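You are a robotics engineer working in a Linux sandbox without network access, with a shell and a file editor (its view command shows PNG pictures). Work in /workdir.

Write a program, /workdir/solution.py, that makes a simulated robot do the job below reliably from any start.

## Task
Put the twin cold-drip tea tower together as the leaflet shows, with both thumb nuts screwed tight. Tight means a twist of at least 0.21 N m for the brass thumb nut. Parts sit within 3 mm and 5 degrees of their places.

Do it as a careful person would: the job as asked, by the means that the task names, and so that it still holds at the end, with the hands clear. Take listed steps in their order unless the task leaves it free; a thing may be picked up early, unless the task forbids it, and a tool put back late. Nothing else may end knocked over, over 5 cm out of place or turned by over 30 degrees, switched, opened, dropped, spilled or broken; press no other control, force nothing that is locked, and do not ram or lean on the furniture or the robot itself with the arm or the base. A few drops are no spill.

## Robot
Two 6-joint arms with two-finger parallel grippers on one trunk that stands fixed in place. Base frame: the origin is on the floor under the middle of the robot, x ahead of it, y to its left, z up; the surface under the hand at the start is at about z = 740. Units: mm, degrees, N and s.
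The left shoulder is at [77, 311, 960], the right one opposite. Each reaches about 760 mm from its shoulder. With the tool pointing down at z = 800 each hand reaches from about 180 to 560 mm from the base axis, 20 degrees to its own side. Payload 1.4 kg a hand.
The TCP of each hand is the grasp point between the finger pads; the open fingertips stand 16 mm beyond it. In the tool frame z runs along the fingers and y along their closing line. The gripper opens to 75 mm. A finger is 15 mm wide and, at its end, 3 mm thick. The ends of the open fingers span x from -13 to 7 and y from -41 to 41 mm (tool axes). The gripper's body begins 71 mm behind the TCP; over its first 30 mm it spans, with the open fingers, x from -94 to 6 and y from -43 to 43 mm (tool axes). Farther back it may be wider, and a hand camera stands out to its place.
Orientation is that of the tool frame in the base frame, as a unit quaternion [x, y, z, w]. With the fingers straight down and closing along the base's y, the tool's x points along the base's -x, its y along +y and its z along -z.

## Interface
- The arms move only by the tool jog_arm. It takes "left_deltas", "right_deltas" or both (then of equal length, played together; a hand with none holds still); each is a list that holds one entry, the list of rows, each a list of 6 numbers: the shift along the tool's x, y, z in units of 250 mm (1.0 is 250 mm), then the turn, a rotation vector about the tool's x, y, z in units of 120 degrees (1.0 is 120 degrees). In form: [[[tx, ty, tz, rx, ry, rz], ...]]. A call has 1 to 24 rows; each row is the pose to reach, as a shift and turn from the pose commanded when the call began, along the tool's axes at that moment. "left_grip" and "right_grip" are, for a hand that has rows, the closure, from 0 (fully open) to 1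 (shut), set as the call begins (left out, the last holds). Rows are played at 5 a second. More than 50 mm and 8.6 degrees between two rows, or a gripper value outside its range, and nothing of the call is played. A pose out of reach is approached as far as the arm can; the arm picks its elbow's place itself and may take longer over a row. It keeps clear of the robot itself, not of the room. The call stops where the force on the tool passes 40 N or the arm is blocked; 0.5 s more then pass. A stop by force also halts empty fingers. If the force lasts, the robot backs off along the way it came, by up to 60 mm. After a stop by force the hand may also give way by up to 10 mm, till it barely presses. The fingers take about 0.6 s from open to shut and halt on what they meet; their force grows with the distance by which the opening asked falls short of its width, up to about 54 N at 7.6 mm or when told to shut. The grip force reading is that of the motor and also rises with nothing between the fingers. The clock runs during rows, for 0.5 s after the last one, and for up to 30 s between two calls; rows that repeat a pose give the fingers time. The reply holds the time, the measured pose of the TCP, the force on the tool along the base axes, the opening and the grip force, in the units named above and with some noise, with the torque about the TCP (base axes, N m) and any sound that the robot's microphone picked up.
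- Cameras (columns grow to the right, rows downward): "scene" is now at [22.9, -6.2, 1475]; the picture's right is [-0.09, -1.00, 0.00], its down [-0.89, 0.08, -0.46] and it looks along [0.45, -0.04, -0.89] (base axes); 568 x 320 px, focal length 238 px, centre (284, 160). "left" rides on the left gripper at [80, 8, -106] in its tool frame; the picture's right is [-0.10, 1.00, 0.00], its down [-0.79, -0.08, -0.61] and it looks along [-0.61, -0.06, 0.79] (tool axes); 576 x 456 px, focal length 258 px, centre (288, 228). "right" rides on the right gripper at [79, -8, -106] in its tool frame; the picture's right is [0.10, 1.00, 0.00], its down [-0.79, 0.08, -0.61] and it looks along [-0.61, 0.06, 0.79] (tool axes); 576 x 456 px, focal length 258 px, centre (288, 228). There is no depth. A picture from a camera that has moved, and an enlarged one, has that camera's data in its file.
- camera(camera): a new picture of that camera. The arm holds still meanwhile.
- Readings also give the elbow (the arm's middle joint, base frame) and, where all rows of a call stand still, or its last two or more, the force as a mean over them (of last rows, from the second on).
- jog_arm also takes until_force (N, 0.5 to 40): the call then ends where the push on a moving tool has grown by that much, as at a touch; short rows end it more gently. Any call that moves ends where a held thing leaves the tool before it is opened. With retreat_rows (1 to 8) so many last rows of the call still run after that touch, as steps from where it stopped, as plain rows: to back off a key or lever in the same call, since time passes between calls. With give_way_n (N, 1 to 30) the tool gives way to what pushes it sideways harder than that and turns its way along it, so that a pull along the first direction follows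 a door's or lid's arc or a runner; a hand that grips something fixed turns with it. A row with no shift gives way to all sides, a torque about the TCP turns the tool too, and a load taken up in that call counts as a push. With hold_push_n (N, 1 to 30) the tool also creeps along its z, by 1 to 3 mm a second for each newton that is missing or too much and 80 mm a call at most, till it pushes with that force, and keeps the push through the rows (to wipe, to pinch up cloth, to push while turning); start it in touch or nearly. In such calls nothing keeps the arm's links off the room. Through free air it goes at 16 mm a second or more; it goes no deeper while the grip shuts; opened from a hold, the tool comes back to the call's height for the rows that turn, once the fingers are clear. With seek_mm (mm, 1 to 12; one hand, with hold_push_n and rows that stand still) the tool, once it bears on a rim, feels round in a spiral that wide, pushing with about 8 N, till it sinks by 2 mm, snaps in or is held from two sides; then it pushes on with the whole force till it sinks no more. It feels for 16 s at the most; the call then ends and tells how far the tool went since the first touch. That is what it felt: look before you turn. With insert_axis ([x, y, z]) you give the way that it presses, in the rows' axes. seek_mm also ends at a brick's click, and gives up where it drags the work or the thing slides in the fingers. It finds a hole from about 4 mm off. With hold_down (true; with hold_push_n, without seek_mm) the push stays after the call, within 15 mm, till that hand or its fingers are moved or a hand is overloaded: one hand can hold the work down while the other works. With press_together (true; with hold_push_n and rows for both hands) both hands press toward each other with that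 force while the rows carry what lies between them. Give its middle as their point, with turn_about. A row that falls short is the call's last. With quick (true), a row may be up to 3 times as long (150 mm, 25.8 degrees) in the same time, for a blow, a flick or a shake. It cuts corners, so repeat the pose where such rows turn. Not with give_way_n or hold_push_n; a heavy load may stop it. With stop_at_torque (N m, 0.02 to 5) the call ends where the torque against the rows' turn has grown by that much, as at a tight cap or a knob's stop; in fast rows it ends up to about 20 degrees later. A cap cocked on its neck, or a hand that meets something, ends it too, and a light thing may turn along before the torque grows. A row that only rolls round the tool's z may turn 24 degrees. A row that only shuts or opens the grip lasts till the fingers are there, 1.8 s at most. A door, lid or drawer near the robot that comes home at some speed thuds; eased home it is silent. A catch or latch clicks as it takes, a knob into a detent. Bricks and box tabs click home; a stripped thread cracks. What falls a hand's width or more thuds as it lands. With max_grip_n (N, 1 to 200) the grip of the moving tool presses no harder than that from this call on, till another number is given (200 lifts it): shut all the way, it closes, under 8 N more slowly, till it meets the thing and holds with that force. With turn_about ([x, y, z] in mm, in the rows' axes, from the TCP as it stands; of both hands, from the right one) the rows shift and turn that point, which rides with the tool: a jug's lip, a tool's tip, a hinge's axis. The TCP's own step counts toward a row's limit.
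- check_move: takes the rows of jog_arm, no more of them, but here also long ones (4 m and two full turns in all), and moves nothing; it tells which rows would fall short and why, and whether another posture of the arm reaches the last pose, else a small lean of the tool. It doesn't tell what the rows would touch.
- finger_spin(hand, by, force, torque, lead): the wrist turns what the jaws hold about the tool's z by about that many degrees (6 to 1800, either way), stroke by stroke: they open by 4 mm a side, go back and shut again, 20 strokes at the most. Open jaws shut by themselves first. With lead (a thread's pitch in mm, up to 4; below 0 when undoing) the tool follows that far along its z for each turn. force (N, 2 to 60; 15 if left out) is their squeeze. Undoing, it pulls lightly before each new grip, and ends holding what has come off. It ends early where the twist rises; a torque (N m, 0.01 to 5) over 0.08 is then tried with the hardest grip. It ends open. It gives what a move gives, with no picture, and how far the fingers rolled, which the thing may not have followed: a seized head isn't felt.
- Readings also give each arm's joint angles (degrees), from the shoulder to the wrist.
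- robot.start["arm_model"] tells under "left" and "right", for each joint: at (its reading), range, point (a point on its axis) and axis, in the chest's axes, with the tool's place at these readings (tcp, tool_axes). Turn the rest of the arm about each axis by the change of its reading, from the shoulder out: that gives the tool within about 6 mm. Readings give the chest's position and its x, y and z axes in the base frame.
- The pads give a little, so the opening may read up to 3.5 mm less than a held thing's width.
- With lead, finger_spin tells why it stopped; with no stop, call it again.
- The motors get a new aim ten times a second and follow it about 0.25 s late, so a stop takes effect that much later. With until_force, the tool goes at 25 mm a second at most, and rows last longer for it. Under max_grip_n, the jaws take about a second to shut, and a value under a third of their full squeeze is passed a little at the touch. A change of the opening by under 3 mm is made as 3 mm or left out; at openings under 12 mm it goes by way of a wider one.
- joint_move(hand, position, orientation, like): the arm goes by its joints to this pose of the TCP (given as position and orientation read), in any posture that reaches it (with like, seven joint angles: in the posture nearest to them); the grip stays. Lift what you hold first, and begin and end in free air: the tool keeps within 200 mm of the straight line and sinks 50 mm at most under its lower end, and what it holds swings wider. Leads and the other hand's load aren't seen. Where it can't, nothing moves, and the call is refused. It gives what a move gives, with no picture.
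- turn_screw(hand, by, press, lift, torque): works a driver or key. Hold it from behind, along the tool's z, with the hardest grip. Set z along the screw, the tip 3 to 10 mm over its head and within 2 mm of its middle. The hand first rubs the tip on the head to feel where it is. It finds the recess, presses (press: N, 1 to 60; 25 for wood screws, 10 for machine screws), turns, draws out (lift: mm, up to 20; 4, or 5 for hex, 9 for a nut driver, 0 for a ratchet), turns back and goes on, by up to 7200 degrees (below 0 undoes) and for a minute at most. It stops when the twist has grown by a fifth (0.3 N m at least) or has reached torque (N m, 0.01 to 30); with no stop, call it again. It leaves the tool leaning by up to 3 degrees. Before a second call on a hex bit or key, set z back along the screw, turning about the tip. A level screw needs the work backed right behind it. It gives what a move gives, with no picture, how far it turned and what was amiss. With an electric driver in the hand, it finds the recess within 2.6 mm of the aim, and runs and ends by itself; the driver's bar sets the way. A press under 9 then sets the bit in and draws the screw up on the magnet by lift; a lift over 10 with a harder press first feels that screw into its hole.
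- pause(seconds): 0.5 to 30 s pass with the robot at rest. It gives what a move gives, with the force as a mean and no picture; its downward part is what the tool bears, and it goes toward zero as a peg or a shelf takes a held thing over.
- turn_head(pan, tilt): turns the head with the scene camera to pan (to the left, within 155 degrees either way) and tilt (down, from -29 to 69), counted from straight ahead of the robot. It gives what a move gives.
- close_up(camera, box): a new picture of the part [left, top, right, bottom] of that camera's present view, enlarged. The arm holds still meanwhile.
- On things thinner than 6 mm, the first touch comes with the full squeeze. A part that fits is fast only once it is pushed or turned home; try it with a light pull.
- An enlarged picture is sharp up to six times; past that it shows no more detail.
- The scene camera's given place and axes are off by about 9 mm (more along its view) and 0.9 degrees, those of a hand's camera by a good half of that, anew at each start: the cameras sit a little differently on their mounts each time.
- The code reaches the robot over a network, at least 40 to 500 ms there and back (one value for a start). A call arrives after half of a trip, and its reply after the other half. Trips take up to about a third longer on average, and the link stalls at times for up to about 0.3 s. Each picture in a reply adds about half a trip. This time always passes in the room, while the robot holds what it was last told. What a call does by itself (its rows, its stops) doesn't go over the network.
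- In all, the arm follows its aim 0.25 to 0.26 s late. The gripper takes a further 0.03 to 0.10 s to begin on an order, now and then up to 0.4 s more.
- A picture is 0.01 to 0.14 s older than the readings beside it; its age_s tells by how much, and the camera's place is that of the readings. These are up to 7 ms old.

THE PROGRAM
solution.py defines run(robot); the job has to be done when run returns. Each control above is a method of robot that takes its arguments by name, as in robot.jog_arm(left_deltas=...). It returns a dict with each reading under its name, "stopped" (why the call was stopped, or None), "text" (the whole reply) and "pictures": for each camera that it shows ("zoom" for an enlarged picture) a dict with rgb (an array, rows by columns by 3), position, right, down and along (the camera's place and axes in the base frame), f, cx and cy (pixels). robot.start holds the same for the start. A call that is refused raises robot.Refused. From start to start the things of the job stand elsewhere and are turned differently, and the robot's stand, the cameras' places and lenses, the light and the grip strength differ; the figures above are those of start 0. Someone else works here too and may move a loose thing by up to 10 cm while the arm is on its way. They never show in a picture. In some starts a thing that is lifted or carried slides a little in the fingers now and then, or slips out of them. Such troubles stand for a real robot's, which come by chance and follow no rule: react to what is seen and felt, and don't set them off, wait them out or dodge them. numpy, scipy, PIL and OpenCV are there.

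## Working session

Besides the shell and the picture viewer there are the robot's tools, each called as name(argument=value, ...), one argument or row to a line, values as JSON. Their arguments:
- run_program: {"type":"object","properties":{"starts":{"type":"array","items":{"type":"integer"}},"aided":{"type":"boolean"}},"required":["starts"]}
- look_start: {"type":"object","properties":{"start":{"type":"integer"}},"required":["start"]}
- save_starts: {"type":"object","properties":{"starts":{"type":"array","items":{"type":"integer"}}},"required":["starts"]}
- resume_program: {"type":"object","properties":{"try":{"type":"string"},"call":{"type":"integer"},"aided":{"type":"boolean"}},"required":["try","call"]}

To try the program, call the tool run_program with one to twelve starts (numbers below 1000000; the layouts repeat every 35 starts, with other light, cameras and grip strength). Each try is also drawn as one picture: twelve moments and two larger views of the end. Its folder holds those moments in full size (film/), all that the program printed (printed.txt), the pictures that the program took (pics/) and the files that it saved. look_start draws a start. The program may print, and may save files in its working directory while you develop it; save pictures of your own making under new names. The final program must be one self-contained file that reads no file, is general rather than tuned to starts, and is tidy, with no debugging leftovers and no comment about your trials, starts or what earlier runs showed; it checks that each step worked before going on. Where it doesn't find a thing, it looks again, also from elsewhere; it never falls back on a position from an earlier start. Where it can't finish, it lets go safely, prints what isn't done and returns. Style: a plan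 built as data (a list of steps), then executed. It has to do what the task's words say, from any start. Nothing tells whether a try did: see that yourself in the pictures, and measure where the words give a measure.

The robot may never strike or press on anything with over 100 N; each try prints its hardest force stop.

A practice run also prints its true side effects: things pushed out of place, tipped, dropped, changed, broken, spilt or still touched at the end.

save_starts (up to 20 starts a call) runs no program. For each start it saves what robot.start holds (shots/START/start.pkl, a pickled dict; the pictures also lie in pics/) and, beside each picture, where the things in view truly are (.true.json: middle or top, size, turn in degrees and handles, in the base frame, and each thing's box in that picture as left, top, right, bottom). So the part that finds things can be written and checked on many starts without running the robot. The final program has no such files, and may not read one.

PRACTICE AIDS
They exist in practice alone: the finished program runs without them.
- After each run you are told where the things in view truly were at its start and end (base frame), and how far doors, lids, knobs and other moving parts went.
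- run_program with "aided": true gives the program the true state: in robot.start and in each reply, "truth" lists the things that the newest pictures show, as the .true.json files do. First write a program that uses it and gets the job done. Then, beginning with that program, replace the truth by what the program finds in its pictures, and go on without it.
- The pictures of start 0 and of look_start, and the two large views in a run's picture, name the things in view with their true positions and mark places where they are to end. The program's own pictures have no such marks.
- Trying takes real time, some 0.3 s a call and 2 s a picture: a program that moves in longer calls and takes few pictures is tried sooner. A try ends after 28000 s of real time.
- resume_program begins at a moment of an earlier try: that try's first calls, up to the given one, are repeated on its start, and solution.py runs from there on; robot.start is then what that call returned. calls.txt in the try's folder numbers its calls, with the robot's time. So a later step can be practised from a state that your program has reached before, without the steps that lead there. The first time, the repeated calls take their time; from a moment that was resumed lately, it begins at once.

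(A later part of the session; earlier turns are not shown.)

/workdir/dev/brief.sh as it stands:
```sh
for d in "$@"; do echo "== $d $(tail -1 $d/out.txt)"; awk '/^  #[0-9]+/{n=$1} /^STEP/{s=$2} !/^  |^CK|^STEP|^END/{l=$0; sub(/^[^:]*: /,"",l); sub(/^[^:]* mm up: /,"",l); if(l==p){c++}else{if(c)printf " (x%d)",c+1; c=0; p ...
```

```bash
cd /workdir; ls; wc -l src/*; ls runs | tail -30; bash dev/brief.sh runs/039_start361 | tail -40
```

```text
build.py
dev
k0.py
old
pics
runs
shots
solution.py
src
start0
t.py
tr.py
   108 src/10_geometry.py
   224 src/20_shapes.py
   269 src/30_fitting.py
   117 src/40_arm.py
   409 src/50_rig.py
   245 src/60_survey.py
   233 src/65_calibration.py
   291 src/70_grasps.py
   476 src/80_skills.py
   137 src/90_plan.py
  2509 total
035_start262
035_start264
035_start265
035_start267
035_start276
036_start256
037_start283
037_start284
037_start285
037_start291
037_start298
037_start300
037_start301
037_start304
037_start305
037_start306
037_start310
037_start314
039_start351
039_start352
039_start354
039_start356
039_start361
039_start363
039_start366
039_start370
039_start371
039_start376
039_start378
039_start396
== runs/039_start361 END [#698 t1112 real1357 cpu134 270MB]
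  s15 #613 stopped in row 7 (left hand): the held thing left the tool; the commanded pose is now the measured one
  s15 #627 the nut is not where it was (x2)
  s15 #649 no hand can take the nut or push it clear (x9)
  s15 #697 GAVE UP
```

```bash
cd /workdir; cat src/80_skills.py
```

```text
# ---------------------------------------------------------------------------- taking and leaving parts

LIGHT_GRIP, FULL_GRIP = 12, 200


def confirm(rig, hand, part):
    """Measures a resting part from close by, and forgets it if it is not there. One that is hidden is taken to lie as it did."""
    points = part.centre() + 1.25 * (part.corners() - part.centre())
    fit, sightings = locate(rig, [rig.look(eye, points, 20 if eye else 8) for eye in (hand, None)], part, (3, 12),
                            either_way=not standing(part.T) and part.kind not in REVERSIBLE)
    TRACE(fit, "confirm")
    if sightings[0].count < 12 and (fit or sightings[1].count < 20):
        return
    if not fit or not sightings[0].used:
        forget(rig, part)
        rig.refuted.append((part.kind, part.centre()))
        raise Trouble(f"the {part.kind} is not where it was")
    fit.polish()
    NOTE("confirmed", twist_of(inverse(part.T) @ fit.pose(fit.anchor(part))))
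    fit.commit()


def squared(grip, kind):
    """A grip as the flat fingers leave it: the part's axis lies midway between them."""
    axis = grip[:3, 2] * (1, 0, 1)
    turn = turn_onto(grip[:3, 1], np.array([0, np.sign(grip[1, 1]), 0])) if kind == "shelf" else turn_onto(grip[:3, 2], axis)
    grip = pose(turn) @ grip
    return moved(grip, (0, -grip[1, 3], 0))


def approach(rig, hand, part, T, back, opening):
    """Goes near a resting part, measures it, and comes from behind to a tool pose that is given in the part's frame."""
    believed = part.T
    rig.travel(rig.other(hand), PARKED)
    rig.travel(hand, hand.angles_for(moved(believed @ T, STANDOFF * back + 4 * UP)), opening)
    confirm(rig, hand, part)
    if np.linalg.norm(part.T[:3, 3] - believed[:3, 3]) > 10 or angle_between(part.T[:3, 2], believed[:3, 2]) > 15 * DEG:
        raise Trouble(f"the {part.kind} has moved")
    rig.glide(hand, moved(part.T @ T, 35 * back + 3 * UP), 15)
    rig.settle(hand, moved(part.T @ T, 22 * back + 2 * UP), back, 1.3)
    rig.glide(hand, part.T @ T, 5)
    NOTE("at grasp", twist_of(inverse(part.T @ T) @ hand.tool()))
    if np.linalg.norm((hand.tool() - part.T @ T)[:3, 3]) > 5 + 0.5 * rig.variety:
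        rig.barred.append(part.T @ T)
        rig.glide(hand, moved(part.T @ T, STANDOFF * back + 4 * UP))
        raise Trouble(f"something keeps the hand from the {part.kind}")


def draw_out(rig, parts):
    """Shifts a part that no hand can take with the shut fingertips. Unless it is a shelf by the deck, it is first measured anew."""
    part = max(parts, key=lambda thing: thing.centre()[0] * (thing.centre()[0] < 270))
    hooked = part.kind == "shelf" and part.centre()[0] < 270
    if not hooked and rig.variety < 3:
        for part in parts:
            for view in look_closely(rig, part.corners()[::5], 130):
                confirm(rig, view.hand, part)
        raise Trouble(f"no hand can take the {part.kind} to its place")
    hand, T, back, pull, slide = plan_drag(rig, part) if hooked else plan_nudge(rig, part)
    approach(rig, hand, part, inverse(part.T) @ T, back, 0)
    hand.bias = np.zeros(6)
    rig.glide(hand, moved(hand.wanted(), pull), 4)
    part.T = slide @ part.T
    rig.glide(hand, moved(hand.wanted(), 25 * back - 4 * unit(pull)), 5)
    back_off(rig, hand)
    confirm(rig, hand, part)


def take(rig, part, grasp):
    """Goes to a part, measures it, and shuts the fingers on it."""
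    hand, opening, part.T = grasp.hand, opening_for(grasp.hold), grasp.source
    NOTE("grasp", hand.name, grasp.merit, grasp.ease, part.T[:3, 3], grasp.hold, float(np.degrees(np.arctan2(np.hypot(*grasp.pick[:2, 2]), -grasp.pick[2, 2]))), grasp.pick[:3, 3], grasp.target[:3, 3])
    approach(rig, hand, part, grasp.pick, grasp.back, opening)
    rig.set_opening(hand, 0, max_grip_n=FULL_GRIP)
    NOTE("shut", twist_of(inverse(part.T @ grasp.pick) @ hand.tool()), hand.width)
    width = hand.width
    if abs(width - grasp.hold.width) > 5:
        rig.set_opening(hand, opening)
        rig.glide(hand, moved(part.T @ grasp.pick, STANDOFF * grasp.back + 4 * UP))
        forget(rig, part)
        rig.refuted += [(part.kind, part.centre())] * int(width < EMPTY)
        raise Trouble(f"the fingers missed the {part.kind}")
    part.T = part.T @ grasp.pick @ inverse(grasp.place)
    hand.held, hand.grip, hand.bias = part, squared(inverse(hand.tool()) @ part.T, part.kind), hand.aim - hand.q
    hand.origin = None if in_caddy(caddy_of(rig), part) else part.T


def check_grip(rig, hand, nearby=np.zeros((0, 3))):
    """Looks at the held part and at points around it. Gives the fit that tells how it lies in the fingers, and the views.

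    A part that is all but hidden is taken to lie as it did."""
    views = [rig.look(eye, np.vstack([hand.held.corners(), nearby]), 14 if eye else 8) for eye in (hand, None)]
    fit, sightings = locate(rig, views, hand.held, (2, 7, 16))
    if not fit and max(s.count for s in sightings) > 20:
        KEEP_VIEW(rig, views[0], "lost")
        raise Trouble(f"the {hand.held.kind} cannot be made out between the fingers")
    return fit or Fit(rig), views


def back_off(rig, hand, without=None):
    """Draws the free hand back the way that has most room."""
    obstacles = [thing for thing in rig.things if thing is not without]
    eases, ways = ease_of_leaving(rig, hand, hand.tool()[None], hand.width, obstacles)
    hand.bias = np.zeros(6)
    rig.glide(hand, moved(hand.tool(), (STANDOFF if eases[0] > -3 else 30) * ways[0] + 4 * UP), 9)


def let_go(rig, hand):
    """Takes the strain off a part that rests, opens the fingers and draws the hand back."""
    part, hand.held = hand.held, None
    rig.play(hand, np.array([hand.q, hand.q]))
    rig.set_opening(hand, min(FULL_WIDTH, hand.width + 14))
    back_off(rig, hand, part)


def lift_off(rig, hand):
    """Raises the held part from its rest. A needle locks in its hole if the wrist sags, so the sag of a pull is allowed for."""
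    lift, start = MANNERS[hand.held.kind].lift, hand.tool()
    if hand.held.kind != "needle" or hand.origin is not None:
        return rig.glide(hand, moved(hand.wanted(), lift * UP), 8)
    hand.bias = np.zeros(6)
    for pull in (1.8, 3.2):
        for goal in np.linspace(15, lift, 4):
            q = hand.angles_for(moved(start, np.outer(np.linspace(hand.tool()[2, 3] - start[2, 3], goal, 7).clip(None, goal), UP)))
            rig.play(hand, q + hand.strain(q, pull * UP))
            NOTE("pull", pull, goal, twist_of(inverse(pose(at=start[:3, 3])) @ hand.tool() @ inverse(pose(start[:3, :3]))), FORCE(hand))
            if hand.tool()[2, 3] - start[2, 3] < goal - 8 - 0.1 * goal:
                break
        else:
            return
    rig.glide(hand, start, 5)
    let_go(rig, hand)
    raise Trouble("the needle binds in its hole")


def put_down(rig, hand, T):
    """Carries the held part to a pose on the table and leaves it there."""
    part = hand.held
    rig.travel(hand, hand.angles_for(moved(T, 35 * UP) @ inverse(hand.grip)))
    try:
        check_grip(rig, hand)[0].commit()
    except Trouble:
        if rig.variety < 3:
            raise
    rig.settle(hand, moved(T, 9 * UP) @ inverse(hand.grip), UP, 1.5, apply(hand.grip, key_points(part.kind)))
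    rig.glide(hand, moved(T, -4 * UP) @ inverse(hand.grip), 2)
    part.T = pose(T[:3, :3], (*part.T[:2, 3], T[2, 3]))
    NOTE("put down", twist_of(inverse(T) @ hand.tool() @ hand.grip))
    let_go(rig, hand)


def set_aside(rig, hand):
    """Puts the held part down wherever its grip allows, upright if it can be, or else back where it was."""
    part = hand.held
    rig.lost.add(part.kind)
    obstacles, sides = [thing for thing in rig.things if thing is not part], spin(2, np.arange(0, 360, 15) * DEG)
    for lying in [False] * (part.kind != "needle") + [True] * (part.kind != "shelf"):
        places = (free_places(rig, part, lying)[:600:3, None] @ (sides[::12] if part.kind == "shelf" else sides)).reshape(-1, 4, 4)
        places = places[np.abs((places @ inverse(hand.grip))[:, 2, 1]) < 0.15]
        places = places[np.sort(rig.random.permutation(len(places))[:1200])]
        eases = ease_of_visit(rig, hand, places @ inverse(hand.grip), 40, hand.width, hand.width + 14, obstacles)[0]
        if len(places) and eases.max() > 0:
            return put_down(rig, hand, places[np.minimum(eases, 8).argmax()])
    if hand.origin is None:
        raise Trouble(f"there is no place to put the {part.kind} down")
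    put_down(rig, hand, hand.origin)


# ---------------------------------------------------------------------------- seating parts

class Rubbing(NamedTuple):
    radii: tuple      # at which the spiral begins and ends
    force: float
    depth: float      # how far below where the part hangs the spiral is aimed


SEEKING = Rubbing((1.5, 4.5), 1.5, 1), Rubbing((4.5, 8), 1.5, 1)
EASING = Rubbing((1.5, 2.5), 2.5, 6), Rubbing((3, 4.5), 2.5, 6)
# Where a part is tried, in mm from its seat toward the hand and across; the soft arm lets it slide away from the hand as it bears.
AIMS = (0.6, 0), (0.6, 1.5), (0.6, -1.5), (2.2, 0), (-1, 0), (0.6, 0)


def place_of(rig, step):
    return rig.base.T @ shift(step.x, 0, step.z)


def built(rig, kind, step):
    """The part of a kind on the tower that is nearest to a step's place."""
    return min((t for t in rig.tower() if t.kind == kind), key=lambda t: np.linalg.norm(t.seat[:3, 3] - (step.x, 0, step.z)))


def seat_of(rig, step, centred=False):
    """Where the step's part has to enter, given where the part that takes it has come to be. If centred, only its height counts."""
    host, mouth = built(rig, step.host, step), np.array([step.x, 0, step.entry])
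    off = apply(host.T @ inverse(host.seat), mouth) - apply(rig.base.T, mouth)
    return moved(place_of(rig, step), off * UP if centred else off)


def rise_of(step):
    """How far over its seat a part is brought."""
    return step.entry - step.z + 17


def key_points(kind):
    """The points of a part that have to be in line as it enters."""
    if kind == "shelf":
        return np.array([(-ROD_X, 0, 0), (ROD_X, 0, 0), (0, 60, 0)])
    return np.array([(0, 0, 0), (0, 0, 50)])


def offsets(part, seat):
    """How far to the side of a seat a part is, and how far above it its highest entering point."""
    points = apply(inverse(seat) @ part.T, key_points(part.kind)[:2 if part.kind == "shelf" else 1])
    return np.hypot(np.abs(points[:, 0]) - ROD_X * (part.kind == "shelf"), points[:, 1]).max(), points[:, 2].max()


def entered(part, seat, step):
    aside, height = offsets(part, seat)
    return aside < 7 and height < step.entry - step.z - 2.5


def sight(rig, hand, step):
    """Measures the held part against the tower. Gives the step from true poses to the arm's own reckoning."""
    part, host = hand.held, built(rig, step.host, step)
    mouth = np.array([step.x, 0, min(step.entry - 20, part.T[2, 3] - TABLE)])
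    fit, views = check_grip(rig, hand, apply(rig.base.T, around(mouth, 45)))
    tower = [fit.spot_tower(view, {host} - {rig.base}, least=0.4) for view in views]
    for view in views * (host is not rig.base):
        fit.spot(view, host, least=0.4)
    fit.polish()
    TRACE(fit, "sight")
    if not any(s.used for s in tower) and max(s.count for s in tower) > 150:
        raise Trouble("the tower is not where it was")
    NOTE("doubt", [fit.doubt(fit.place(part, views[0]), p, fit.anchor(host)) for p in key_points(part.kind)], "grip change", twist_of(fit.pose(fit.anchor(part)) @ inverse(hand.grip)))
    fit.commit()
    if part.kind == "spacer":
        fit.trim_head()
    NOTE("head", float(twist_of(rig.head_error)[3] / DEG), float(rig.head_swing[3] / DEG))
    return hand.tool() @ inverse(fit.pose(fit.tool(hand, views[0])))


def line_up(rig, hand, step, aim):
    """Brings the held part to hover over its seat, shifted by the aim, and gives that pose of the seat in the arm's own reckoning."""
    points, manner = key_points(step.kind), MANNERS[step.kind]
    seat = moved(sight(rig, hand, step) @ seat_of(rig, step), aim)
    for _ in range(3):
        hover = moved(seat, (step.entry - step.z + manner.hover) * UP)
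        rig.settle(hand, hover @ inverse(hand.grip), UP, 0.8 * manner.play, apply(hand.grip, points))
        seat = moved(sight(rig, hand, step) @ seat_of(rig, step), aim)
        NOTE("hover", *(offsets(hand.held, seat) - np.array([0, step.entry - step.z])), twist_of(inverse(seat) @ hand.held.T))
        if offsets(hand.held, seat)[0] < 1.3 * manner.play and angle_between(hand.held.T[:3, 2], UP) < 2.5 * DEG:
            break
    return seat


def rub(rig, hand, T, rubbing):
    """Presses down at a pose and circles about it in a widening spiral."""
    rows = np.arange(20)
    reach, turn = np.interp(rows, (1, 4, 15, 18), (0, *rubbing.radii, 0)), rows + rig.random.uniform(0, 2 * np.pi)
    q = hand.angles_for(moved(T, np.c_[reach * np.cos(turn), reach * np.sin(turn), 0 * rows]))
    rig.play(hand, q + hand.bias + hand.strain(q, -rubbing.force * UP) * np.interp(rows, (-1, 2, 16, 19), (0, 1, 1, 0))[:, None])


def lower(rig, hand, seat, goal, enough, pace, rubbings):
    """Lowers the held part toward a height over its seat, rubbing it about where it hangs. True once it is low enough."""
    for rubbing in (*rubbings, None):
        rig.glide(hand, moved(seat, goal * UP) @ inverse(hand.grip), pace)
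        aside, height = offsets(hand.held, seat)
        NOTE("lower", goal, enough, "height", height, twist_of(inverse(seat) @ hand.held.T), FORCE(hand))
        if height < enough or not rubbing:
            return height < enough and aside < 9
        rub(rig, hand, moved(seat, max(goal, height - rubbing.depth) * UP) @ inverse(hand.grip), rubbing)


def withdraw(rig, hand, seat, step):
    """Lifts the held part off its seat, level and in short stages. False if it hangs fast there."""
    aside, height = offsets(hand.held, seat)
    for goal in np.arange(height + 6, rise_of(step), 7) if aside < 15 else []:
        T = moved(seat, goal * UP) @ inverse(hand.grip)
        if leeway(hand.angles_for(T)) < 0:
            break
        rig.glide(hand, T, 4)
        if offsets(hand.held, seat)[1] < goal - 11:
            return False
    if aside >= 15 or hand.held.kind != "shelf":
        return True
    for _ in range(3):
        holes = apply(inverse(sight(rig, hand, step) @ seat_of(rig, step)) @ hand.held.T, key_points("shelf")[:2])
        room = holes[:, 2].min() - (step.entry - step.z)
        if room > 2:
            return True
        rig.glide(hand, moved(hand.wanted(), min(10 - room, 15) * UP), 4)
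    return False


def enter(rig, hand, step):
    """Lines the held part up and gets its lower end into or onto what takes it. Gives the arm's reckoning there."""
    depth, back = step.entry - step.z, unit(-hand.tool()[:3, 2] * (1, 1, 0))
    for aim in np.array(AIMS) @ [back, np.cross(UP, back)]:
        seat = line_up(rig, hand, step, aim)
        for sinking in (7, 12):
            sunk = lower(rig, hand, seat, max(depth - sinking, 0), depth - 2.5, 2, SEEKING)
            reckoning = sight(rig, hand, step)
            seat = reckoning @ seat_of(rig, step)
            NOTE("entered?", offsets(hand.held, seat), depth)
            if entered(hand.held, seat, step):
                return reckoning
            if not sunk:
                break
        if not withdraw(rig, hand, seat, step):
            break
    raise Trouble(f"the {step.kind} does not enter")


def bring_home(rig, hand, step, reckoning):
    """Carries the entered part down to its seat, and pushes it toward the middle of its place."""
    for _ in range(4):
        place = reckoning @ seat_of(rig, step, centred=True)
        aside, height = offsets(hand.held, place)
        NOTE("home?", aside, height)
        if height > 2.5:
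            for goal in [*np.arange(height - 15, 8, -50), 0]:
                if not lower(rig, hand, place, goal, goal + 9 if goal else 3.5, 6 if goal else 4, EASING):
                    break
        elif aside > 1.4 and step.kind != "nut":
            goal = hand.angles_for(moved(hand.tool(), (place[:3, 3] - hand.held.T[:3, 3]) * (1, 1, 0)))
            rig.play(hand, np.array([goal + share * LAG * np.tanh((goal - hand.q) / (0.1 * DEG)) for share in (0, 0.4, 0.7, 0.7)]))
        else:
            return
        reckoning = sight(rig, hand, step)
        if not entered(hand.held, reckoning @ seat_of(rig, step), step) and step.entry - step.z > 8:
            raise Trouble(f"the {step.kind} has come out again")


def check_seat(rig, views, part, step):
    """Whether a part sits in its place, by the views and if need be by another look. If so, it now belongs to the tower."""
    for look in range(3):
        if look or len(views) < 2:
            views = views + look_closely(rig, part.corners()[::5], 60 + np.ptp(part.corners()[:, :2], axis=0).max() / 4, 0)
        part.seat = shift(step.x, 0, step.z)
        fit, _ = locate(rig, views, part, (3, 10), True)
        TRACE(fit, "seated")
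        if fit:
            fit.polish()
            fit.commit()
            aside, height = offsets(part, seat_of(rig, step, centred=True))
            if part.kind != "shelf":
                aside = np.hypot(*apply(inverse(place_of(rig, step)), part.centre())[:2])
            NOTE("seated", aside, height, twist_of(inverse(place_of(rig, step)) @ part.T))
            if (aside < (2.4 if rig.variety < 3 else 3.3) and height < (5 if part.kind == "nut" else 2.5)
                    and angle_between(part.T[:3, 2], UP) < 3.5 * DEG):
                part.seat = part.seat @ spin(2, heading(part.T) - heading(rig.base.T))
                return True
        part.seat = None
    if not fit:
        forget(rig, part)
    return False


def surroundings(part):
    return np.vstack([part.corners(), around(part.T[:3, 3], 45)])


def fit_part(rig, step):
    """Fetches a part of the step's kind and seats it. One that is already at the seat comes first."""
    parts = [thing for thing in rig.loose() if thing.kind == step.kind]
    for part in parts:
        off = apply(inverse(place_of(rig, step)), part.centre())
        if np.hypot(*off[:2]) < 30 and off[2] > 0:
            if check_seat(rig, [rig.look(None, surroundings(part))], part, step):
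                return
            parts = [part] * (part in rig.things)
    if not parts:
        raise Trouble(f"no {step.kind} is to be found")
    for _ in range(6):
        seat = seat_of(rig, step)
        option = plan_transfer(rig, parts, seat, rise_of(step))
        if not (option and option.ease > 0) and make_room(rig, parts, step):
            continue
        if not option:
            draw_out(rig, parts)
            continue
        part, grasp, hand, parts = option.part, option.grasp, option.grasp.hand, [option.part]
        take(rig, part, grasp)
        if entered(part, seat, step):
            reckoning = sight(rig, hand, step)
            break
        lift_off(rig, hand)
        if grasp.target is seat:
            if not follow_tower(rig, rig.look(None, tower_corners(rig), 30)):
                raise Trouble("the tower is not where it was")
            rig.travel(hand, hand.angles_for(moved(seat_of(rig, step), rise_of(step) * UP) @ inverse(hand.grip)))
            reckoning = enter(rig, hand, step)
            break
        put_down(rig, hand, grasp.target)
    else:
        raise Trouble(f"the {step.kind} cannot be held so that it goes into place")
    bring_home(rig, hand, step, reckoning)
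    let_go(rig, hand)
    part.T = seat_of(rig, step)
    if not check_seat(rig, [rig.look(eye, surroundings(part)) for eye in (hand, None)], part, step):
        raise Trouble(f"the {step.kind} is not seated")


# ---------------------------------------------------------------------------- screwing the nuts

THREAD, NUT_OPENING = 1.25, 48.0
TIGHT = 0.3           # N m; the 0.21 that is asked for, and a margin for the arm's reckoning


def gauge(rig, hand, nut):
    """The nut's height over its seat, and the step from true poses to the arm's own reckoning."""
    view = rig.look(hand, surroundings(nut))
    fit, _ = locate(rig, [view], nut, (1.5, 2, 12), True)
    TRACE(fit, "gauge")
    if not fit:
        raise Trouble("the nut is not to be seen on its rod")
    fit.polish()
    fit.commit()
    return offsets(nut, rig.base.T @ nut.seat)[1], hand.tool() @ inverse(fit.pose(fit.tool(hand, view)))


def stroke(rig, hand, tools, height, press=0.0, **options):
    """Grips the nut, turns it through the tool poses, lets go and comes back. True if the twist stopped the turn."""
    turned, rows = np.array([twist_of(T @ inverse(tools[0]))[5] for T in tools]), np.arange(len(tools))
    q = hand.angles_for(moved(tools, np.outer(np.maximum(height + THREAD * turned / (2 * np.pi), 0), UP)))
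    pressing, stop = hand.strain(q, -press * UP) * np.clip(np.minimum(rows, rows[::-1]) / 2, 0, 1)[:, None], None
    try:
        rig.play(hand, np.vstack([q[[0] * 4], q + pressing]), 0, **options)
    except Blocked as blocked:
        stop = blocked
    NOTE("stroke", str(stop), MOMENT(hand), FORCE(hand), hand.width, float(np.degrees(twist_of(hand.tool() @ inverse(tools[0]))[5])))
    gripped, back = 25 < hand.width < 33, q[np.abs(q - hand.q).max(1).argmin()::-max(1, int(ROW_TURN / abs(turned[1])))]
    if stop:
        rig.set_opening(hand, NUT_OPENING)
    rig.play(hand, np.vstack([[hand.aim] * 3, back, q[:1]]), NUT_OPENING)
    if not gripped:
        raise Trouble("the fingers missed the nut")
    if stop and "stop_at_torque" not in options:
        raise stop
    return "torque" in str(stop)


def screw_tight(rig, step):
    """Runs a nut down its rod with a light grip, then twists it with the full grip till it resists twice in a row."""
    nut = built(rig, "nut", step)
    nut.seat = inverse(rig.base.T) @ seat_of(rig, step, centred=True)
    hand, tools, way = plan_stroke(rig, nut, NUT_OPENING)
    NOTE("stroke plan", hand.name, STROKE_STEP * (len(tools) - 1), float(np.degrees(np.arccos(-tools[0][2, 2]))))
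    rig.travel(rig.other(hand), PARKED)
    rig.travel(hand, hand.angles_for(moved(tools[0], STANDOFF * way + 10 * UP)), NUT_OPENING)
    height, reckoning = gauge(rig, hand, nut)
    rig.glide(hand, reckoning @ moved(tools[0], height * UP), 6)
    fall, idle = THREAD * STROKE_STEP * (len(tools) - 1) / 360, 0
    for _ in range(40):
        before, (height, reckoning) = height, gauge(rig, hand, nut)
        idle = idle + 1 if before - height < 0.5 * fall else 0
        NOTE("nut height", height, idle)
        if idle > 5:
            raise Trouble("the nut does not go down its thread")
        last = height < 1 or height < 2 and idle > 1
        for count in range(int((max(height, 0) + 0.3) / fall) + 1 if last else int(np.clip((height - 0.6) / fall, 1, 3))):
            stroke(rig, hand, reckoning @ tools, height - count * fall, min(idle, 3.0) + 0.5 * bool(idle), max_grip_n=LIGHT_GRIP)
        if last:
            break
    stops = []
    slow = rig.base.T @ nut.seat @ spin(2, -np.arange(20) * 1.25 * DEG) @ inverse(rig.base.T @ nut.seat) @ tools[0]
    while stops[-2:] != [True, True] and len(stops) < 14:
        rig.set_opening(hand, 0, max_grip_n=FULL_GRIP)
        stops.append(stroke(rig, hand, reckoning @ slow, 0, stop_at_torque=TIGHT))
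    height, _ = gauge(rig, hand, nut)
    NOTE("nut end", height, str(stops))
    back_off(rig, hand, nut)
    if stops[-2:] != [True, True] or height > 1.5:
        raise Trouble("the nut is not tight")
```

```bash
cd /workdir; cat src/60_survey.py src/90_plan.py
```

```text
# ---------------------------------------------------------------------------- finding things

FIELD = (110, 900), (-760, 680)
MAP_STEP = 1.2

# Logarithms of red and of blue over green, against the table's, and how far each may stray.
TINTS = {
    "base": (0.18, 0.19, 0.08, 0.10), "shelf": (0.38, 0.00, 0.16, 0.22), "spacer": (0.34, -0.85, 0.16, 0.45),
    "flask": (0.045, 0.06, 0.10, 0.11), "chamber": (0.85, -1.10, 0.35, 0.80), "filter": (0.17, 0.17, 0.08, 0.10),
    "tank": (-0.37, 0.47, 0.28, 0.22), "lid": (0.50, -0.13, 0.22, 0.28), "needle": (1.30, -0.25, 0.55, 0.50),
    "nut": (0.55, -1.30, 0.22, 0.75), "caddy": (0.45, -0.70, 0.20, 0.50), "rack": (0.42, -0.45, 0.14, 0.30),
    "leaflet": (0.19, 0.13, 0.08, 0.10),
}
STOCK = {"leaflet": 1, "caddy": 1, "rack": 1, "shelf": 2, "tank": 2, "chamber": 2, "lid": 2, "filter": 2, "flask": 2,
         "spacer": 4, "nut": 2, "needle": 2}
TOPPLES = {"tank": (48, 70, 90, 180), "chamber": (54, 72, 90, 180), "flask": (90, 180), "filter": (100,),
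           "needle": (85,), "nut": (90,), "spacer": (90,)}
TIPPY, GLASS = {"tank", "chamber"}, {"tank", "chamber", "flask"}
CLEAR = 1.18          # the least merit, from outline and colour, with which a thing counts as found
CADDY_PLACES = ([("spacer", x, 0, 8) for x in (-90, -30, 30, 90)] + [("nut", x, 60, 80) for x in (-90, -30)]
                + [("needle", x, 60, 3) for x in (30, 90)])


def overhead(rig, xs=FIELD[0], ys=FIELD[1], zoom=3.0):
    """The head's view of a part of the table, put together from close-ups and turned to look straight down."""
    eye, size = rig.eye(None), np.array(rig.head_lens["rgb"].shape[1::-1])
    down = pose([[0, -1, 0], [-1, 0, 0], [0, 0, -1]], eye[:3, 3])
    f = (eye[2, 3] - TABLE) / MAP_STEP
    corners = np.array(list(itertools.product(xs, ys, [TABLE])))
    local = apply(inverse(down), corners)[:, :2] / MAP_STEP
    centre, extent = -local.min(0), np.ptp(local, axis=0).astype(int)
    rays = (inverse(eye) @ down)[:3, :3] @ np.array([[1, 0, 0.5 - centre[0]], [0, 1, 0.5 - centre[1]], [0, 0, f]])
    pixels = np.clip(rig.pixels(None, corners), 0, size)
    low, high, span = pixels.min(0), pixels.max(0), np.round(size / zoom)
    starts = [np.clip(np.linspace(a, b - s, int(np.ceil((b - a - 2) / (s - 2)))) if b - a > s else [(a + b - s) / 2], 0, n - s)
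              for a, b, s, n in zip(low, high, span, size)]
    rgb = np.zeros((extent[1], extent[0], 3), np.uint8)
    for corner in itertools.product(*starts):
        tile = rig.snap(None, np.r_[np.floor(corner), np.floor(corner) + span])
        lens = np.array([[tile["f"], 0, tile["cx"] - 0.5], [0, tile["f"], tile["cy"] - 0.5], [0, 0, 1]])
        cv2.warpPerspective(np.ascontiguousarray(tile["rgb"]), lens @ rays, tuple(extent), rgb,
                            cv2.INTER_LINEAR | cv2.WARP_INVERSE_MAP, cv2.BORDER_TRANSPARENT)
    return rig.view(None, rgb, f, centre, camera_pose(rig.head_lens), inverse(eye) @ down)


def table_tint(tints):
    """The tint that prevails among those of points on the table."""
    return np.median(tints[np.abs(tints - np.median(tints, 0)).max(1) < 0.3], 0)


class TableMap:
    """What an overhead view tells of the table: its extent, where it is bare, and what has changed since the first such view."""

    def __init__(self, rig, view):
        self.view, self.camera, self.first = view, rig.eye(None) @ view.turn, rig.map.first if rig.map else view.rgb
        tints = cv2.blur(view.tints(), (5, 5))
        bare = np.abs(tints - table_tint(tints[::9, ::9].reshape(-1, 2))).max(2) < 0.13
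        self.distances = MAP_STEP * cv2.distanceTransform(bare.astype(np.uint8), cv2.DIST_L2, 3)
        corner = self.camera[:2, 3] + MAP_STEP * view.centre[::-1]
        xs, ys = (corner[k] - MAP_STEP * np.flatnonzero((self.distances > 8).mean(1 - k) > 0.12) for k in (0, 1))
        self.extent = np.array([(FIELD[0][0], xs.max()), (ys.min(), ys.max())])
        now, then = (np.log(cv2.blur(np.float32(rgb), (3, 3)) + 15) for rgb in (view.rgb, self.first))
        self.changed = cv2.blur(np.abs(now - then).max(2), (5, 5)) > 0.06

    def look_past(self, things):
        """Takes the table to be bare under and behind the things."""
        bare = np.uint8(self.distances > 0)
        for thing in things:
            outline = thing.centre() + 1.3 * (thing.corners() - thing.centre())
            cv2.fillConvexPoly(bare, cv2.convexHull(np.int32(self.view.project(apply(inverse(self.camera), outline)))), 1)
        self.distances = MAP_STEP * cv2.distanceTransform(bare, cv2.DIST_L2, 3)

    def at(self, image, points):
        return self.view.pick(image, self.view.project(apply(inverse(self.camera), points)))

    def inside(self, points):
        return np.minimum(points[..., :2] - self.extent[:, 0], self.extent[:, 1] - points[..., :2]).min(-1)

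    def bare_around(self, points):
        """How far it is from beneath each point to the nearest spot that is not bare table."""
        return np.minimum(self.at(self.distances, points * (1, 1, 0) + TABLE * UP), self.inside(points) - 15)

    def unseen(self, points, things):
        return ~self.view.visible(self.camera, apply(inverse(self.camera), points), planes_of(things))

    def may_be_new(self, points, unseen):
        """Whether something may have come to be at each set of points."""
        return unseen | (self.at(self.changed, points).mean(-1) > 0.6)


def resting_poses(kind, toppled):
    """The ways in which a thing may rest on the table with its middle over the origin."""
    shape = SHAPES[kind]
    if kind in BULKY:
        turns = spin(2, np.arange(*BULKY[kind], 3) * DEG)
    elif toppled:
        turns = [spin(2, a * DEG) @ spin(1, tilt * DEG) for tilt in TOPPLES[kind] for a in range(0, 360, 12 if tilt < 180 else 360)]
    else:
        turns = [np.eye(4)]
    lift = 9 if kind == "shelf" else 0
    return [moved(T, np.r_[-apply(T, shape.centre())[:2], TABLE + lift - apply(T, np.vstack(shape.corners))[:, 2].min()]) for T in turns]


def with_ledges(rig, spots):
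    """The spots on the table, and above them those on the flat tops of known things."""
    layers = [spots]
    for thing in [thing for thing in rig.things if thing.kind in BULKY and thing.kind != "leaflet"]:
        for planes, corners in zip(thing.planes(), thing.shape.corners):
            top = apply(thing.T, corners)[:, 2].max()
            if np.ptp(corners[:, 1]) > 30:
                layers.append(spots[((spots + (top - 4) * UP) @ planes[:, :3].T + planes[:, 3]).max(1) < 0] + (top - TABLE) * UP)
    return np.vstack(layers)


class Scan:
    """The search for one kind of thing in a region of the table that a view shows."""

    def __init__(self, rig, view, kind, region):
        self.rig, self.view, self.kind, self.shape = rig, view, kind, SHAPES[kind]
        self.camera, self.others = rig.eye(view.hand) @ view.turn, planes_of(rig.things)
        self.back, self.step = inverse(self.camera), 8 if kind in BULKY else 3.5
        self.spots = np.stack(np.meshgrid(*(np.arange(*span, self.step) for span in region), 0), -1).reshape(-1, 3)
        ground = apply(self.back, self.spots[::max(1, len(self.spots) // 1500)] + TABLE * UP)
        self.ground = ground[view.visible(self.camera, ground, self.others)]
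        self.swatches = np.vstack([self.shape.core()[:16], np.outer([5, 8, 10, 12, 14] * (kind in TIPPY), UP)])

    def likeness(self):
        """How much each pixel's tint is the kind's. From a hand's camera, sheen may wash it out toward white."""
        tints, (own, white, leeways) = self.view.tints(), np.float32([TINTS[self.kind][:2], TINTS["leaflet"][:2], TINTS[self.kind][2:]])
        tints -= table_tint(self.view.pick(tints, self.view.project(self.ground)))
        alike = [(1 - 0.3 * sheen) / (1 + (((tints - own - sheen * (white - own)) / leeways) ** 2).sum(2) ** 2)
                 for sheen in ((0, 0.35, 0.65) if self.view.hand else (0,))]
        return np.where(self.view.covered, 0.5, np.max(alike, 0))

    def pixels(self, T, points, spots):
        return self.view.project(apply(self.back @ T, points).astype(np.float32) + np.float32(spots @ self.camera[:3, :3])[:, None])

    def colours(self, T, spots):
        return self.view.pick(self.likeness, self.pixels(T, self.swatches, spots)).mean(1)

    def scores(self, T, spots, colours):
        """How much the picture looks like the thing at a pose shifted to each of the spots."""
        points, normals, _, scale = self.view.outline(self.camera, self.shape, moved(T, spots[colours.argmax()]), self.others[:0], 1.75 * self.step)
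        if len(points) < 10:
            return 0 * colours
        blur = min((0, 1.2, 2.5, 5), key=lambda b: abs(b - 0.4 * self.step * scale))
        return self.view.match(self.pixels(T, points, spots), normals, blur) * (0.4 + 0.6 * colours)

    def candidates(self):
        """The poses that look most like the thing, with their scores, best first."""
        if len(self.ground) < 20:
            return []
        mishap, view, groups, found = self.kind in self.rig.lost, self.view, [], []
        poses = resting_poses(self.kind, False) + (resting_poses(self.kind, True) if self.kind in (self.rig.lost | TIPPY) & set(TOPPLES) else [])
        spots = with_ledges(self.rig, self.spots) if mishap else self.spots
        near = apply(poses[0], self.shape.core()).mean(0) + 3 * self.step * np.array([(0, 0, 0), (1, 0, 0), (-1, 0, 0), (0, 1, 0), (0, -1, 0)])
        pixels = self.pixels(np.eye(4), near, spots)
        spots = spots[view.inside(pixels[:, 0], -15) & (view.pick(self.likeness, pixels).max(1) > 0.5)]
        spots = spots[np.any([view.visible(self.camera, apply(self.back, spots + point), self.others) for point in near[1:]], 0)]
        cells = np.floor(spots / (0.042 * self.step * np.median(np.linalg.norm(self.ground, axis=1)))) @ (1, 1000, 0.001)
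        for members in (np.float32(spots[cells == cell]) for cell in np.unique(cells)):
            unseen = mishap and self.rig.map.unseen(members + (TABLE + 12) * UP, self.rig.things)
            for T in poses:
                colours = self.colours(T, members)
                if self.kind not in TIPPY and (members[0, 2] > 0 or not standing(T)):
                    colours *= self.rig.map.may_be_new(apply(T, self.swatches[:8]) + members[:, None], unseen & bool(view.hand))
                if colours.max() > 0.3:
                    good = colours > 0.55 * colours.max()
                    groups.append((T, members[good], colours[good]))
        for T, members, colours in sorted(groups, key=lambda group: -group[2].max())[:600]:
            scores = self.scores(T, members, colours)
            for _ in range(2):
                at = members[scores.argmax()]
                found.append((scores.max(), moved(T, at)))
                scores[np.linalg.norm(members - at, axis=1) < 30] = 0
        return sorted(found, key=lambda entry: -entry[0])

    def merit(self, thing, sighting):
        """How sure it is that a fitted thing is there. What is hidden, unsteady or was refuted before counts against it."""
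        here = np.zeros((1, 3))
        score = self.scores(thing.T, here, self.colours(thing.T, here))[0]
        poise = 0 if standing(thing.T) else -0.05 if thing.T[2, 2] < np.cos(40 * DEG) else -0.3
        refutations = sum(k == self.kind and np.linalg.norm(centre - thing.centre()) < 25 for k, centre in self.rig.refuted)
        sharpness = 2 * (sighting.quality - 0.66) if self.view.hand and self.kind not in GLASS else 0
        missing = max(0, (80 if self.kind in BULKY and self.kind != "leaflet" else 40) - sighting.count)
        TRACE(thing, [sighting.quality, score, sighting.count])
        return sighting.quality + min(score, 0.95) + sharpness + poise - 0.2 * refutations - 0.012 * missing


def overlaps(thing, others):
    inner = np.c_[apply(thing.T, thing.shape.core()), np.ones(len(thing.shape.core()))]
    return any(((other.planes() @ inner.T).max(1).min(0) < -1).mean() > 0.1
               or other.kind == thing.kind and np.linalg.norm(other.centre() - thing.centre()) < 25 for other in others)


def find(rig, view, kind, count, region=FIELD, calibrated=True):
    """Adds up to count things of a kind that the view clearly shows and that are not known yet. Doubtful ones become leads."""
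    scan, fitted, tried, added = Scan(rig, view, kind, region), [], [], []
    for score, T in scan.candidates():
        thing = Thing(SHAPES[kind], T, kind)
        if len(tried) >= 5 * count + 3 or score < 0.25:
            break
        if sum(np.linalg.norm(thing.centre() - centre) < 30 for centre in tried) < (2 if standing(T) else 6) and not overlaps(thing, rig.things):
            tried.append(thing.centre())
            fit = Fit(rig, {thing: 5}, calibrated)
            sighting = fit.spot(view, thing, least=0.5)
            fit.commit()
            ray = scan.camera[:3, 3] - thing.centre()
            thing.T = moved(thing.T, ray / ray[2] * max(TABLE - thing.corners()[:, 2].min() - 1.5, 0))
            if sighting.used:
                fitted.append((scan.merit(thing, sighting), thing))
    for merit, thing in sorted(fitted, key=lambda entry: -entry[0]):
        if len(added) < count and not overlaps(thing, rig.things):
            NOTE("found" if merit > CLEAR else "lead", kind, thing.centre(), float(np.degrees(np.arccos(np.clip(thing.T[2, 2], -1, 1)))), thing.__dict__.get("note"), float(merit))
            if merit > CLEAR:
                added.append(thing)
                rig.things.append(thing)
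            elif not view.hand and all(k != kind or np.linalg.norm(place - thing.centre()) > 25 for k, place in rig.leads):
                rig.leads.append((kind, thing.centre()))
    return added


def locate(rig, views, thing, reaches, against_tower=False, either_way=False):
    """Fits a thing to the views within each of the reaches, if need be end for end too. Gives the best fit or None, and the sightings.

    A shelf is first fitted to the head's view, as a hand's may show no more than its end."""
    outcomes, believed = [], thing.T
    order = sorted(views, key=lambda view: thing.kind == "shelf" and view.hand is not None)
    turned = believed @ moved(spin(1, np.pi), 2 * thing.shape.core().mean(0) * UP)
    for (rank, reach), thing.T in itertools.product(enumerate(reaches), [believed] + [turned] * either_way):
        if rank < 2 or not outcomes:
            fit = Fit(rig, {thing: reach})
            for view in views * against_tower:
                fit.spot_tower(view, {thing}, least=0.4)
            seen = {view: fit.spot(view, thing, least=0.42) for view in order}
            sightings = [seen[view] for view in views]
            NOTE("   locate", thing.kind, reach, [s.quality for s in sightings], [s.count for s in sightings])
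            if any(s.used for s in sightings):
                quality = np.average([s.quality for s in sightings], weights=[min(s.count, 100) for s in sightings])
                outcomes.append((quality - 0.04 * (rank + (thing.T is turned)), fit, sightings))
    thing.T = believed
    return max(outcomes, key=lambda outcome: outcome[0], default=(0, None, sightings))[1:]


# ---------------------------------------------------------------------------- the plan

class Step(NamedTuple):
    action: Callable
    kind: str = "table"
    x: float = 0.0        # where the part sits along the base
    z: float = 0.0        # the height of its lower end over the table when the step is done
    entry: float = 0.0    # the height at which its lower end first meets the tower
    host: str = "base"    # the kind of part that takes it

    def __str__(self):
        return f"{self.action.__name__.replace('_', ' ')}: {self.kind}" + f" at {self.x:.0f} mm along, {self.z:.0f} mm up" * bool(self.z)


def foreseen(rig, step, emptied):
    """A copy of the rig with the tower as it will be at a step. If emptied, the kinds of parts used up by then are gone."""
    earlier, future = [s for s in PLAN[:PLAN.index(step)] if s.action is fit_part], copy.copy(rig)
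    gone = {s.kind for s in earlier if emptied} - {step.kind}
    future.things = [t for t in rig.things if t.kind not in gone] + [Thing(SHAPES[s.kind], place_of(rig, s)) for s in earlier]
    return future


def last_step(kind):
    return next(step for step in PLAN[::-1] if step.action is fit_part and step.kind == kind)


def movable(rig):
    return [thing for thing in rig.loose() if thing.kind in MANNERS and not in_caddy(caddy_of(rig), thing)]


def move_aside(rig, part, keep_clear=()):
    """Moves a part to a place from which it can go to its seat when its turn comes. False if there is none."""
    step = last_step(part.kind)
    goal, crowded = Site(foreseen(rig, step, True), part, place_of(rig, step), rise_of(step), False), foreseen(rig, step, False)
    crowded.things += keep_clear
    site = Site(rig, part, frames_of(part)[0], MANNERS[part.kind].lift)
    options = [option for option in halts(crowded, part, site, goal) if option.ease > 0]
    if options:
        grasp = max(options, key=lambda option: option.merit).grasp
        take(rig, part, grasp)
        lift_off(rig, grasp.hand)
        put_down(rig, grasp.hand, grasp.target)
    return bool(options)


def bring_forward(rig, _):
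    """Moves those parts to handier places that the tower would shut off as it grows."""
    for part in [thing for thing in movable(rig) if np.linalg.norm(thing.centre() - rig.base.centre()) < 320]:
        if Site(foreseen(rig, last_step(part.kind), True), part, frames_of(part)[0], MANNERS[part.kind].lift).scope() < 40:
            move_aside(rig, part)


def make_room(rig, parts, step):
    """Moves a loose part away that keeps the hands from bringing one of the parts to the step's seat. False if none does."""
    ends = np.array([thing.centre() for thing in parts] + [place_of(rig, step)[:3, 3]])
    for blocker in sorted(set(movable(rig)) - set(parts), key=lambda thing: np.linalg.norm(ends - thing.centre(), axis=1).min()):
        cleared = copy.copy(rig)
        cleared.things = [thing for thing in rig.things if thing is not blocker]
        option = plan_transfer(cleared, parts, seat_of(rig, step), rise_of(step))
        if option and option.ease > 0:
            grasp = option.grasp
            NOTE("blocker", blocker.kind, blocker.centre(), option.ease)
            needed = [Thing(SWEEP, T) for T in (grasp.source @ grasp.pick, grasp.target @ grasp.place)]
            if move_aside(rig, blocker, needed + [Thing(option.part.shape, grasp.target), Thing(blocker.shape, blocker.T)]):
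                return True
    return False


def pair(action, kind, x, *rest):
    return [Step(action, kind, side * x, *rest) for side in SIDES]


PLAN = [
    Step(survey),
    Step(bring_forward),
    *pair(fit_part, "spacer", ROD_X, SLAB, ROD_TOP),
    *pair(fit_part, "flask", SEAT_X, 17, SLAB),
    Step(fit_part, "shelf", 0, 122, ROD_TOP),
    *pair(fit_part, "chamber", SEAT_X, 114, 134, "shelf"),
    *pair(fit_part, "filter", SEAT_X, 139, 186, "chamber"),
    *pair(fit_part, "spacer", ROD_X, 134, ROD_TOP),
    Step(fit_part, "shelf", 0, 234, ROD_TOP),
    *pair(fit_part, "nut", ROD_X, 253.5, ROD_TOP),
    *pair(screw_tight, "nut", ROD_X, 246, 246, "shelf"),
    *pair(fit_part, "tank", SEAT_X, 226, 246, "shelf"),
    *pair(fit_part, "lid", SEAT_X, 311, 318, "tank"),
    *pair(fit_part, "needle", SEAT_X, 253, 330, "lid"),
]
ATTEMPTS = 12


def free_hands(rig, step):
    """Leaves what a hand still holds in a safe place."""
    for hand in rig.hands:
        part = hand.held
        if part:
            hand.held = None
            rig.set_opening(hand, 0)
            if hand.width < EMPTY:
                part.T = moved(part.T, (TABLE + 20 - part.centre()[2]) * UP)
                forget(rig, part)
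                continue
            hand.held, hand.bias = part, np.zeros(6)
            if entered(part, seat_of(rig, step), step) or not withdraw(rig, hand, seat_of(rig, step), step):
                let_go(rig, hand)
            else:
                set_aside(rig, hand)


def carry_out(rig, step):
    """Does a step. After a mishap it frees the hands, takes stock and tries again in a somewhat different way."""
    for attempt in range(ATTEMPTS):
        rig.variety = min(1.5 * attempt, 5)
        try:
            if attempt and step.action is not survey:
                free_hands(rig, step)
                take_stock(rig, [(step.kind, place_of(rig, step))] * (step.action is fit_part))
            step.action(rig, step)
            return True
        except Trouble as trouble:
            print(f"{step}: {trouble}")
    return False


def run(robot):
    rig = Rig(robot)
    undone = list(itertools.dropwhile(functools.partial(carry_out, rig), PLAN))
    try:
        if undone:
            free_hands(rig, undone[0])
        for hand in rig.hands:
            rig.travel(hand, PARKED)
    except Trouble as trouble:
        print(f"The hands could not be cleared: {trouble}")
    print("Not done: " + "; ".join(map(str, undone)) if undone else "The tower is built and both nuts are tight.")
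```

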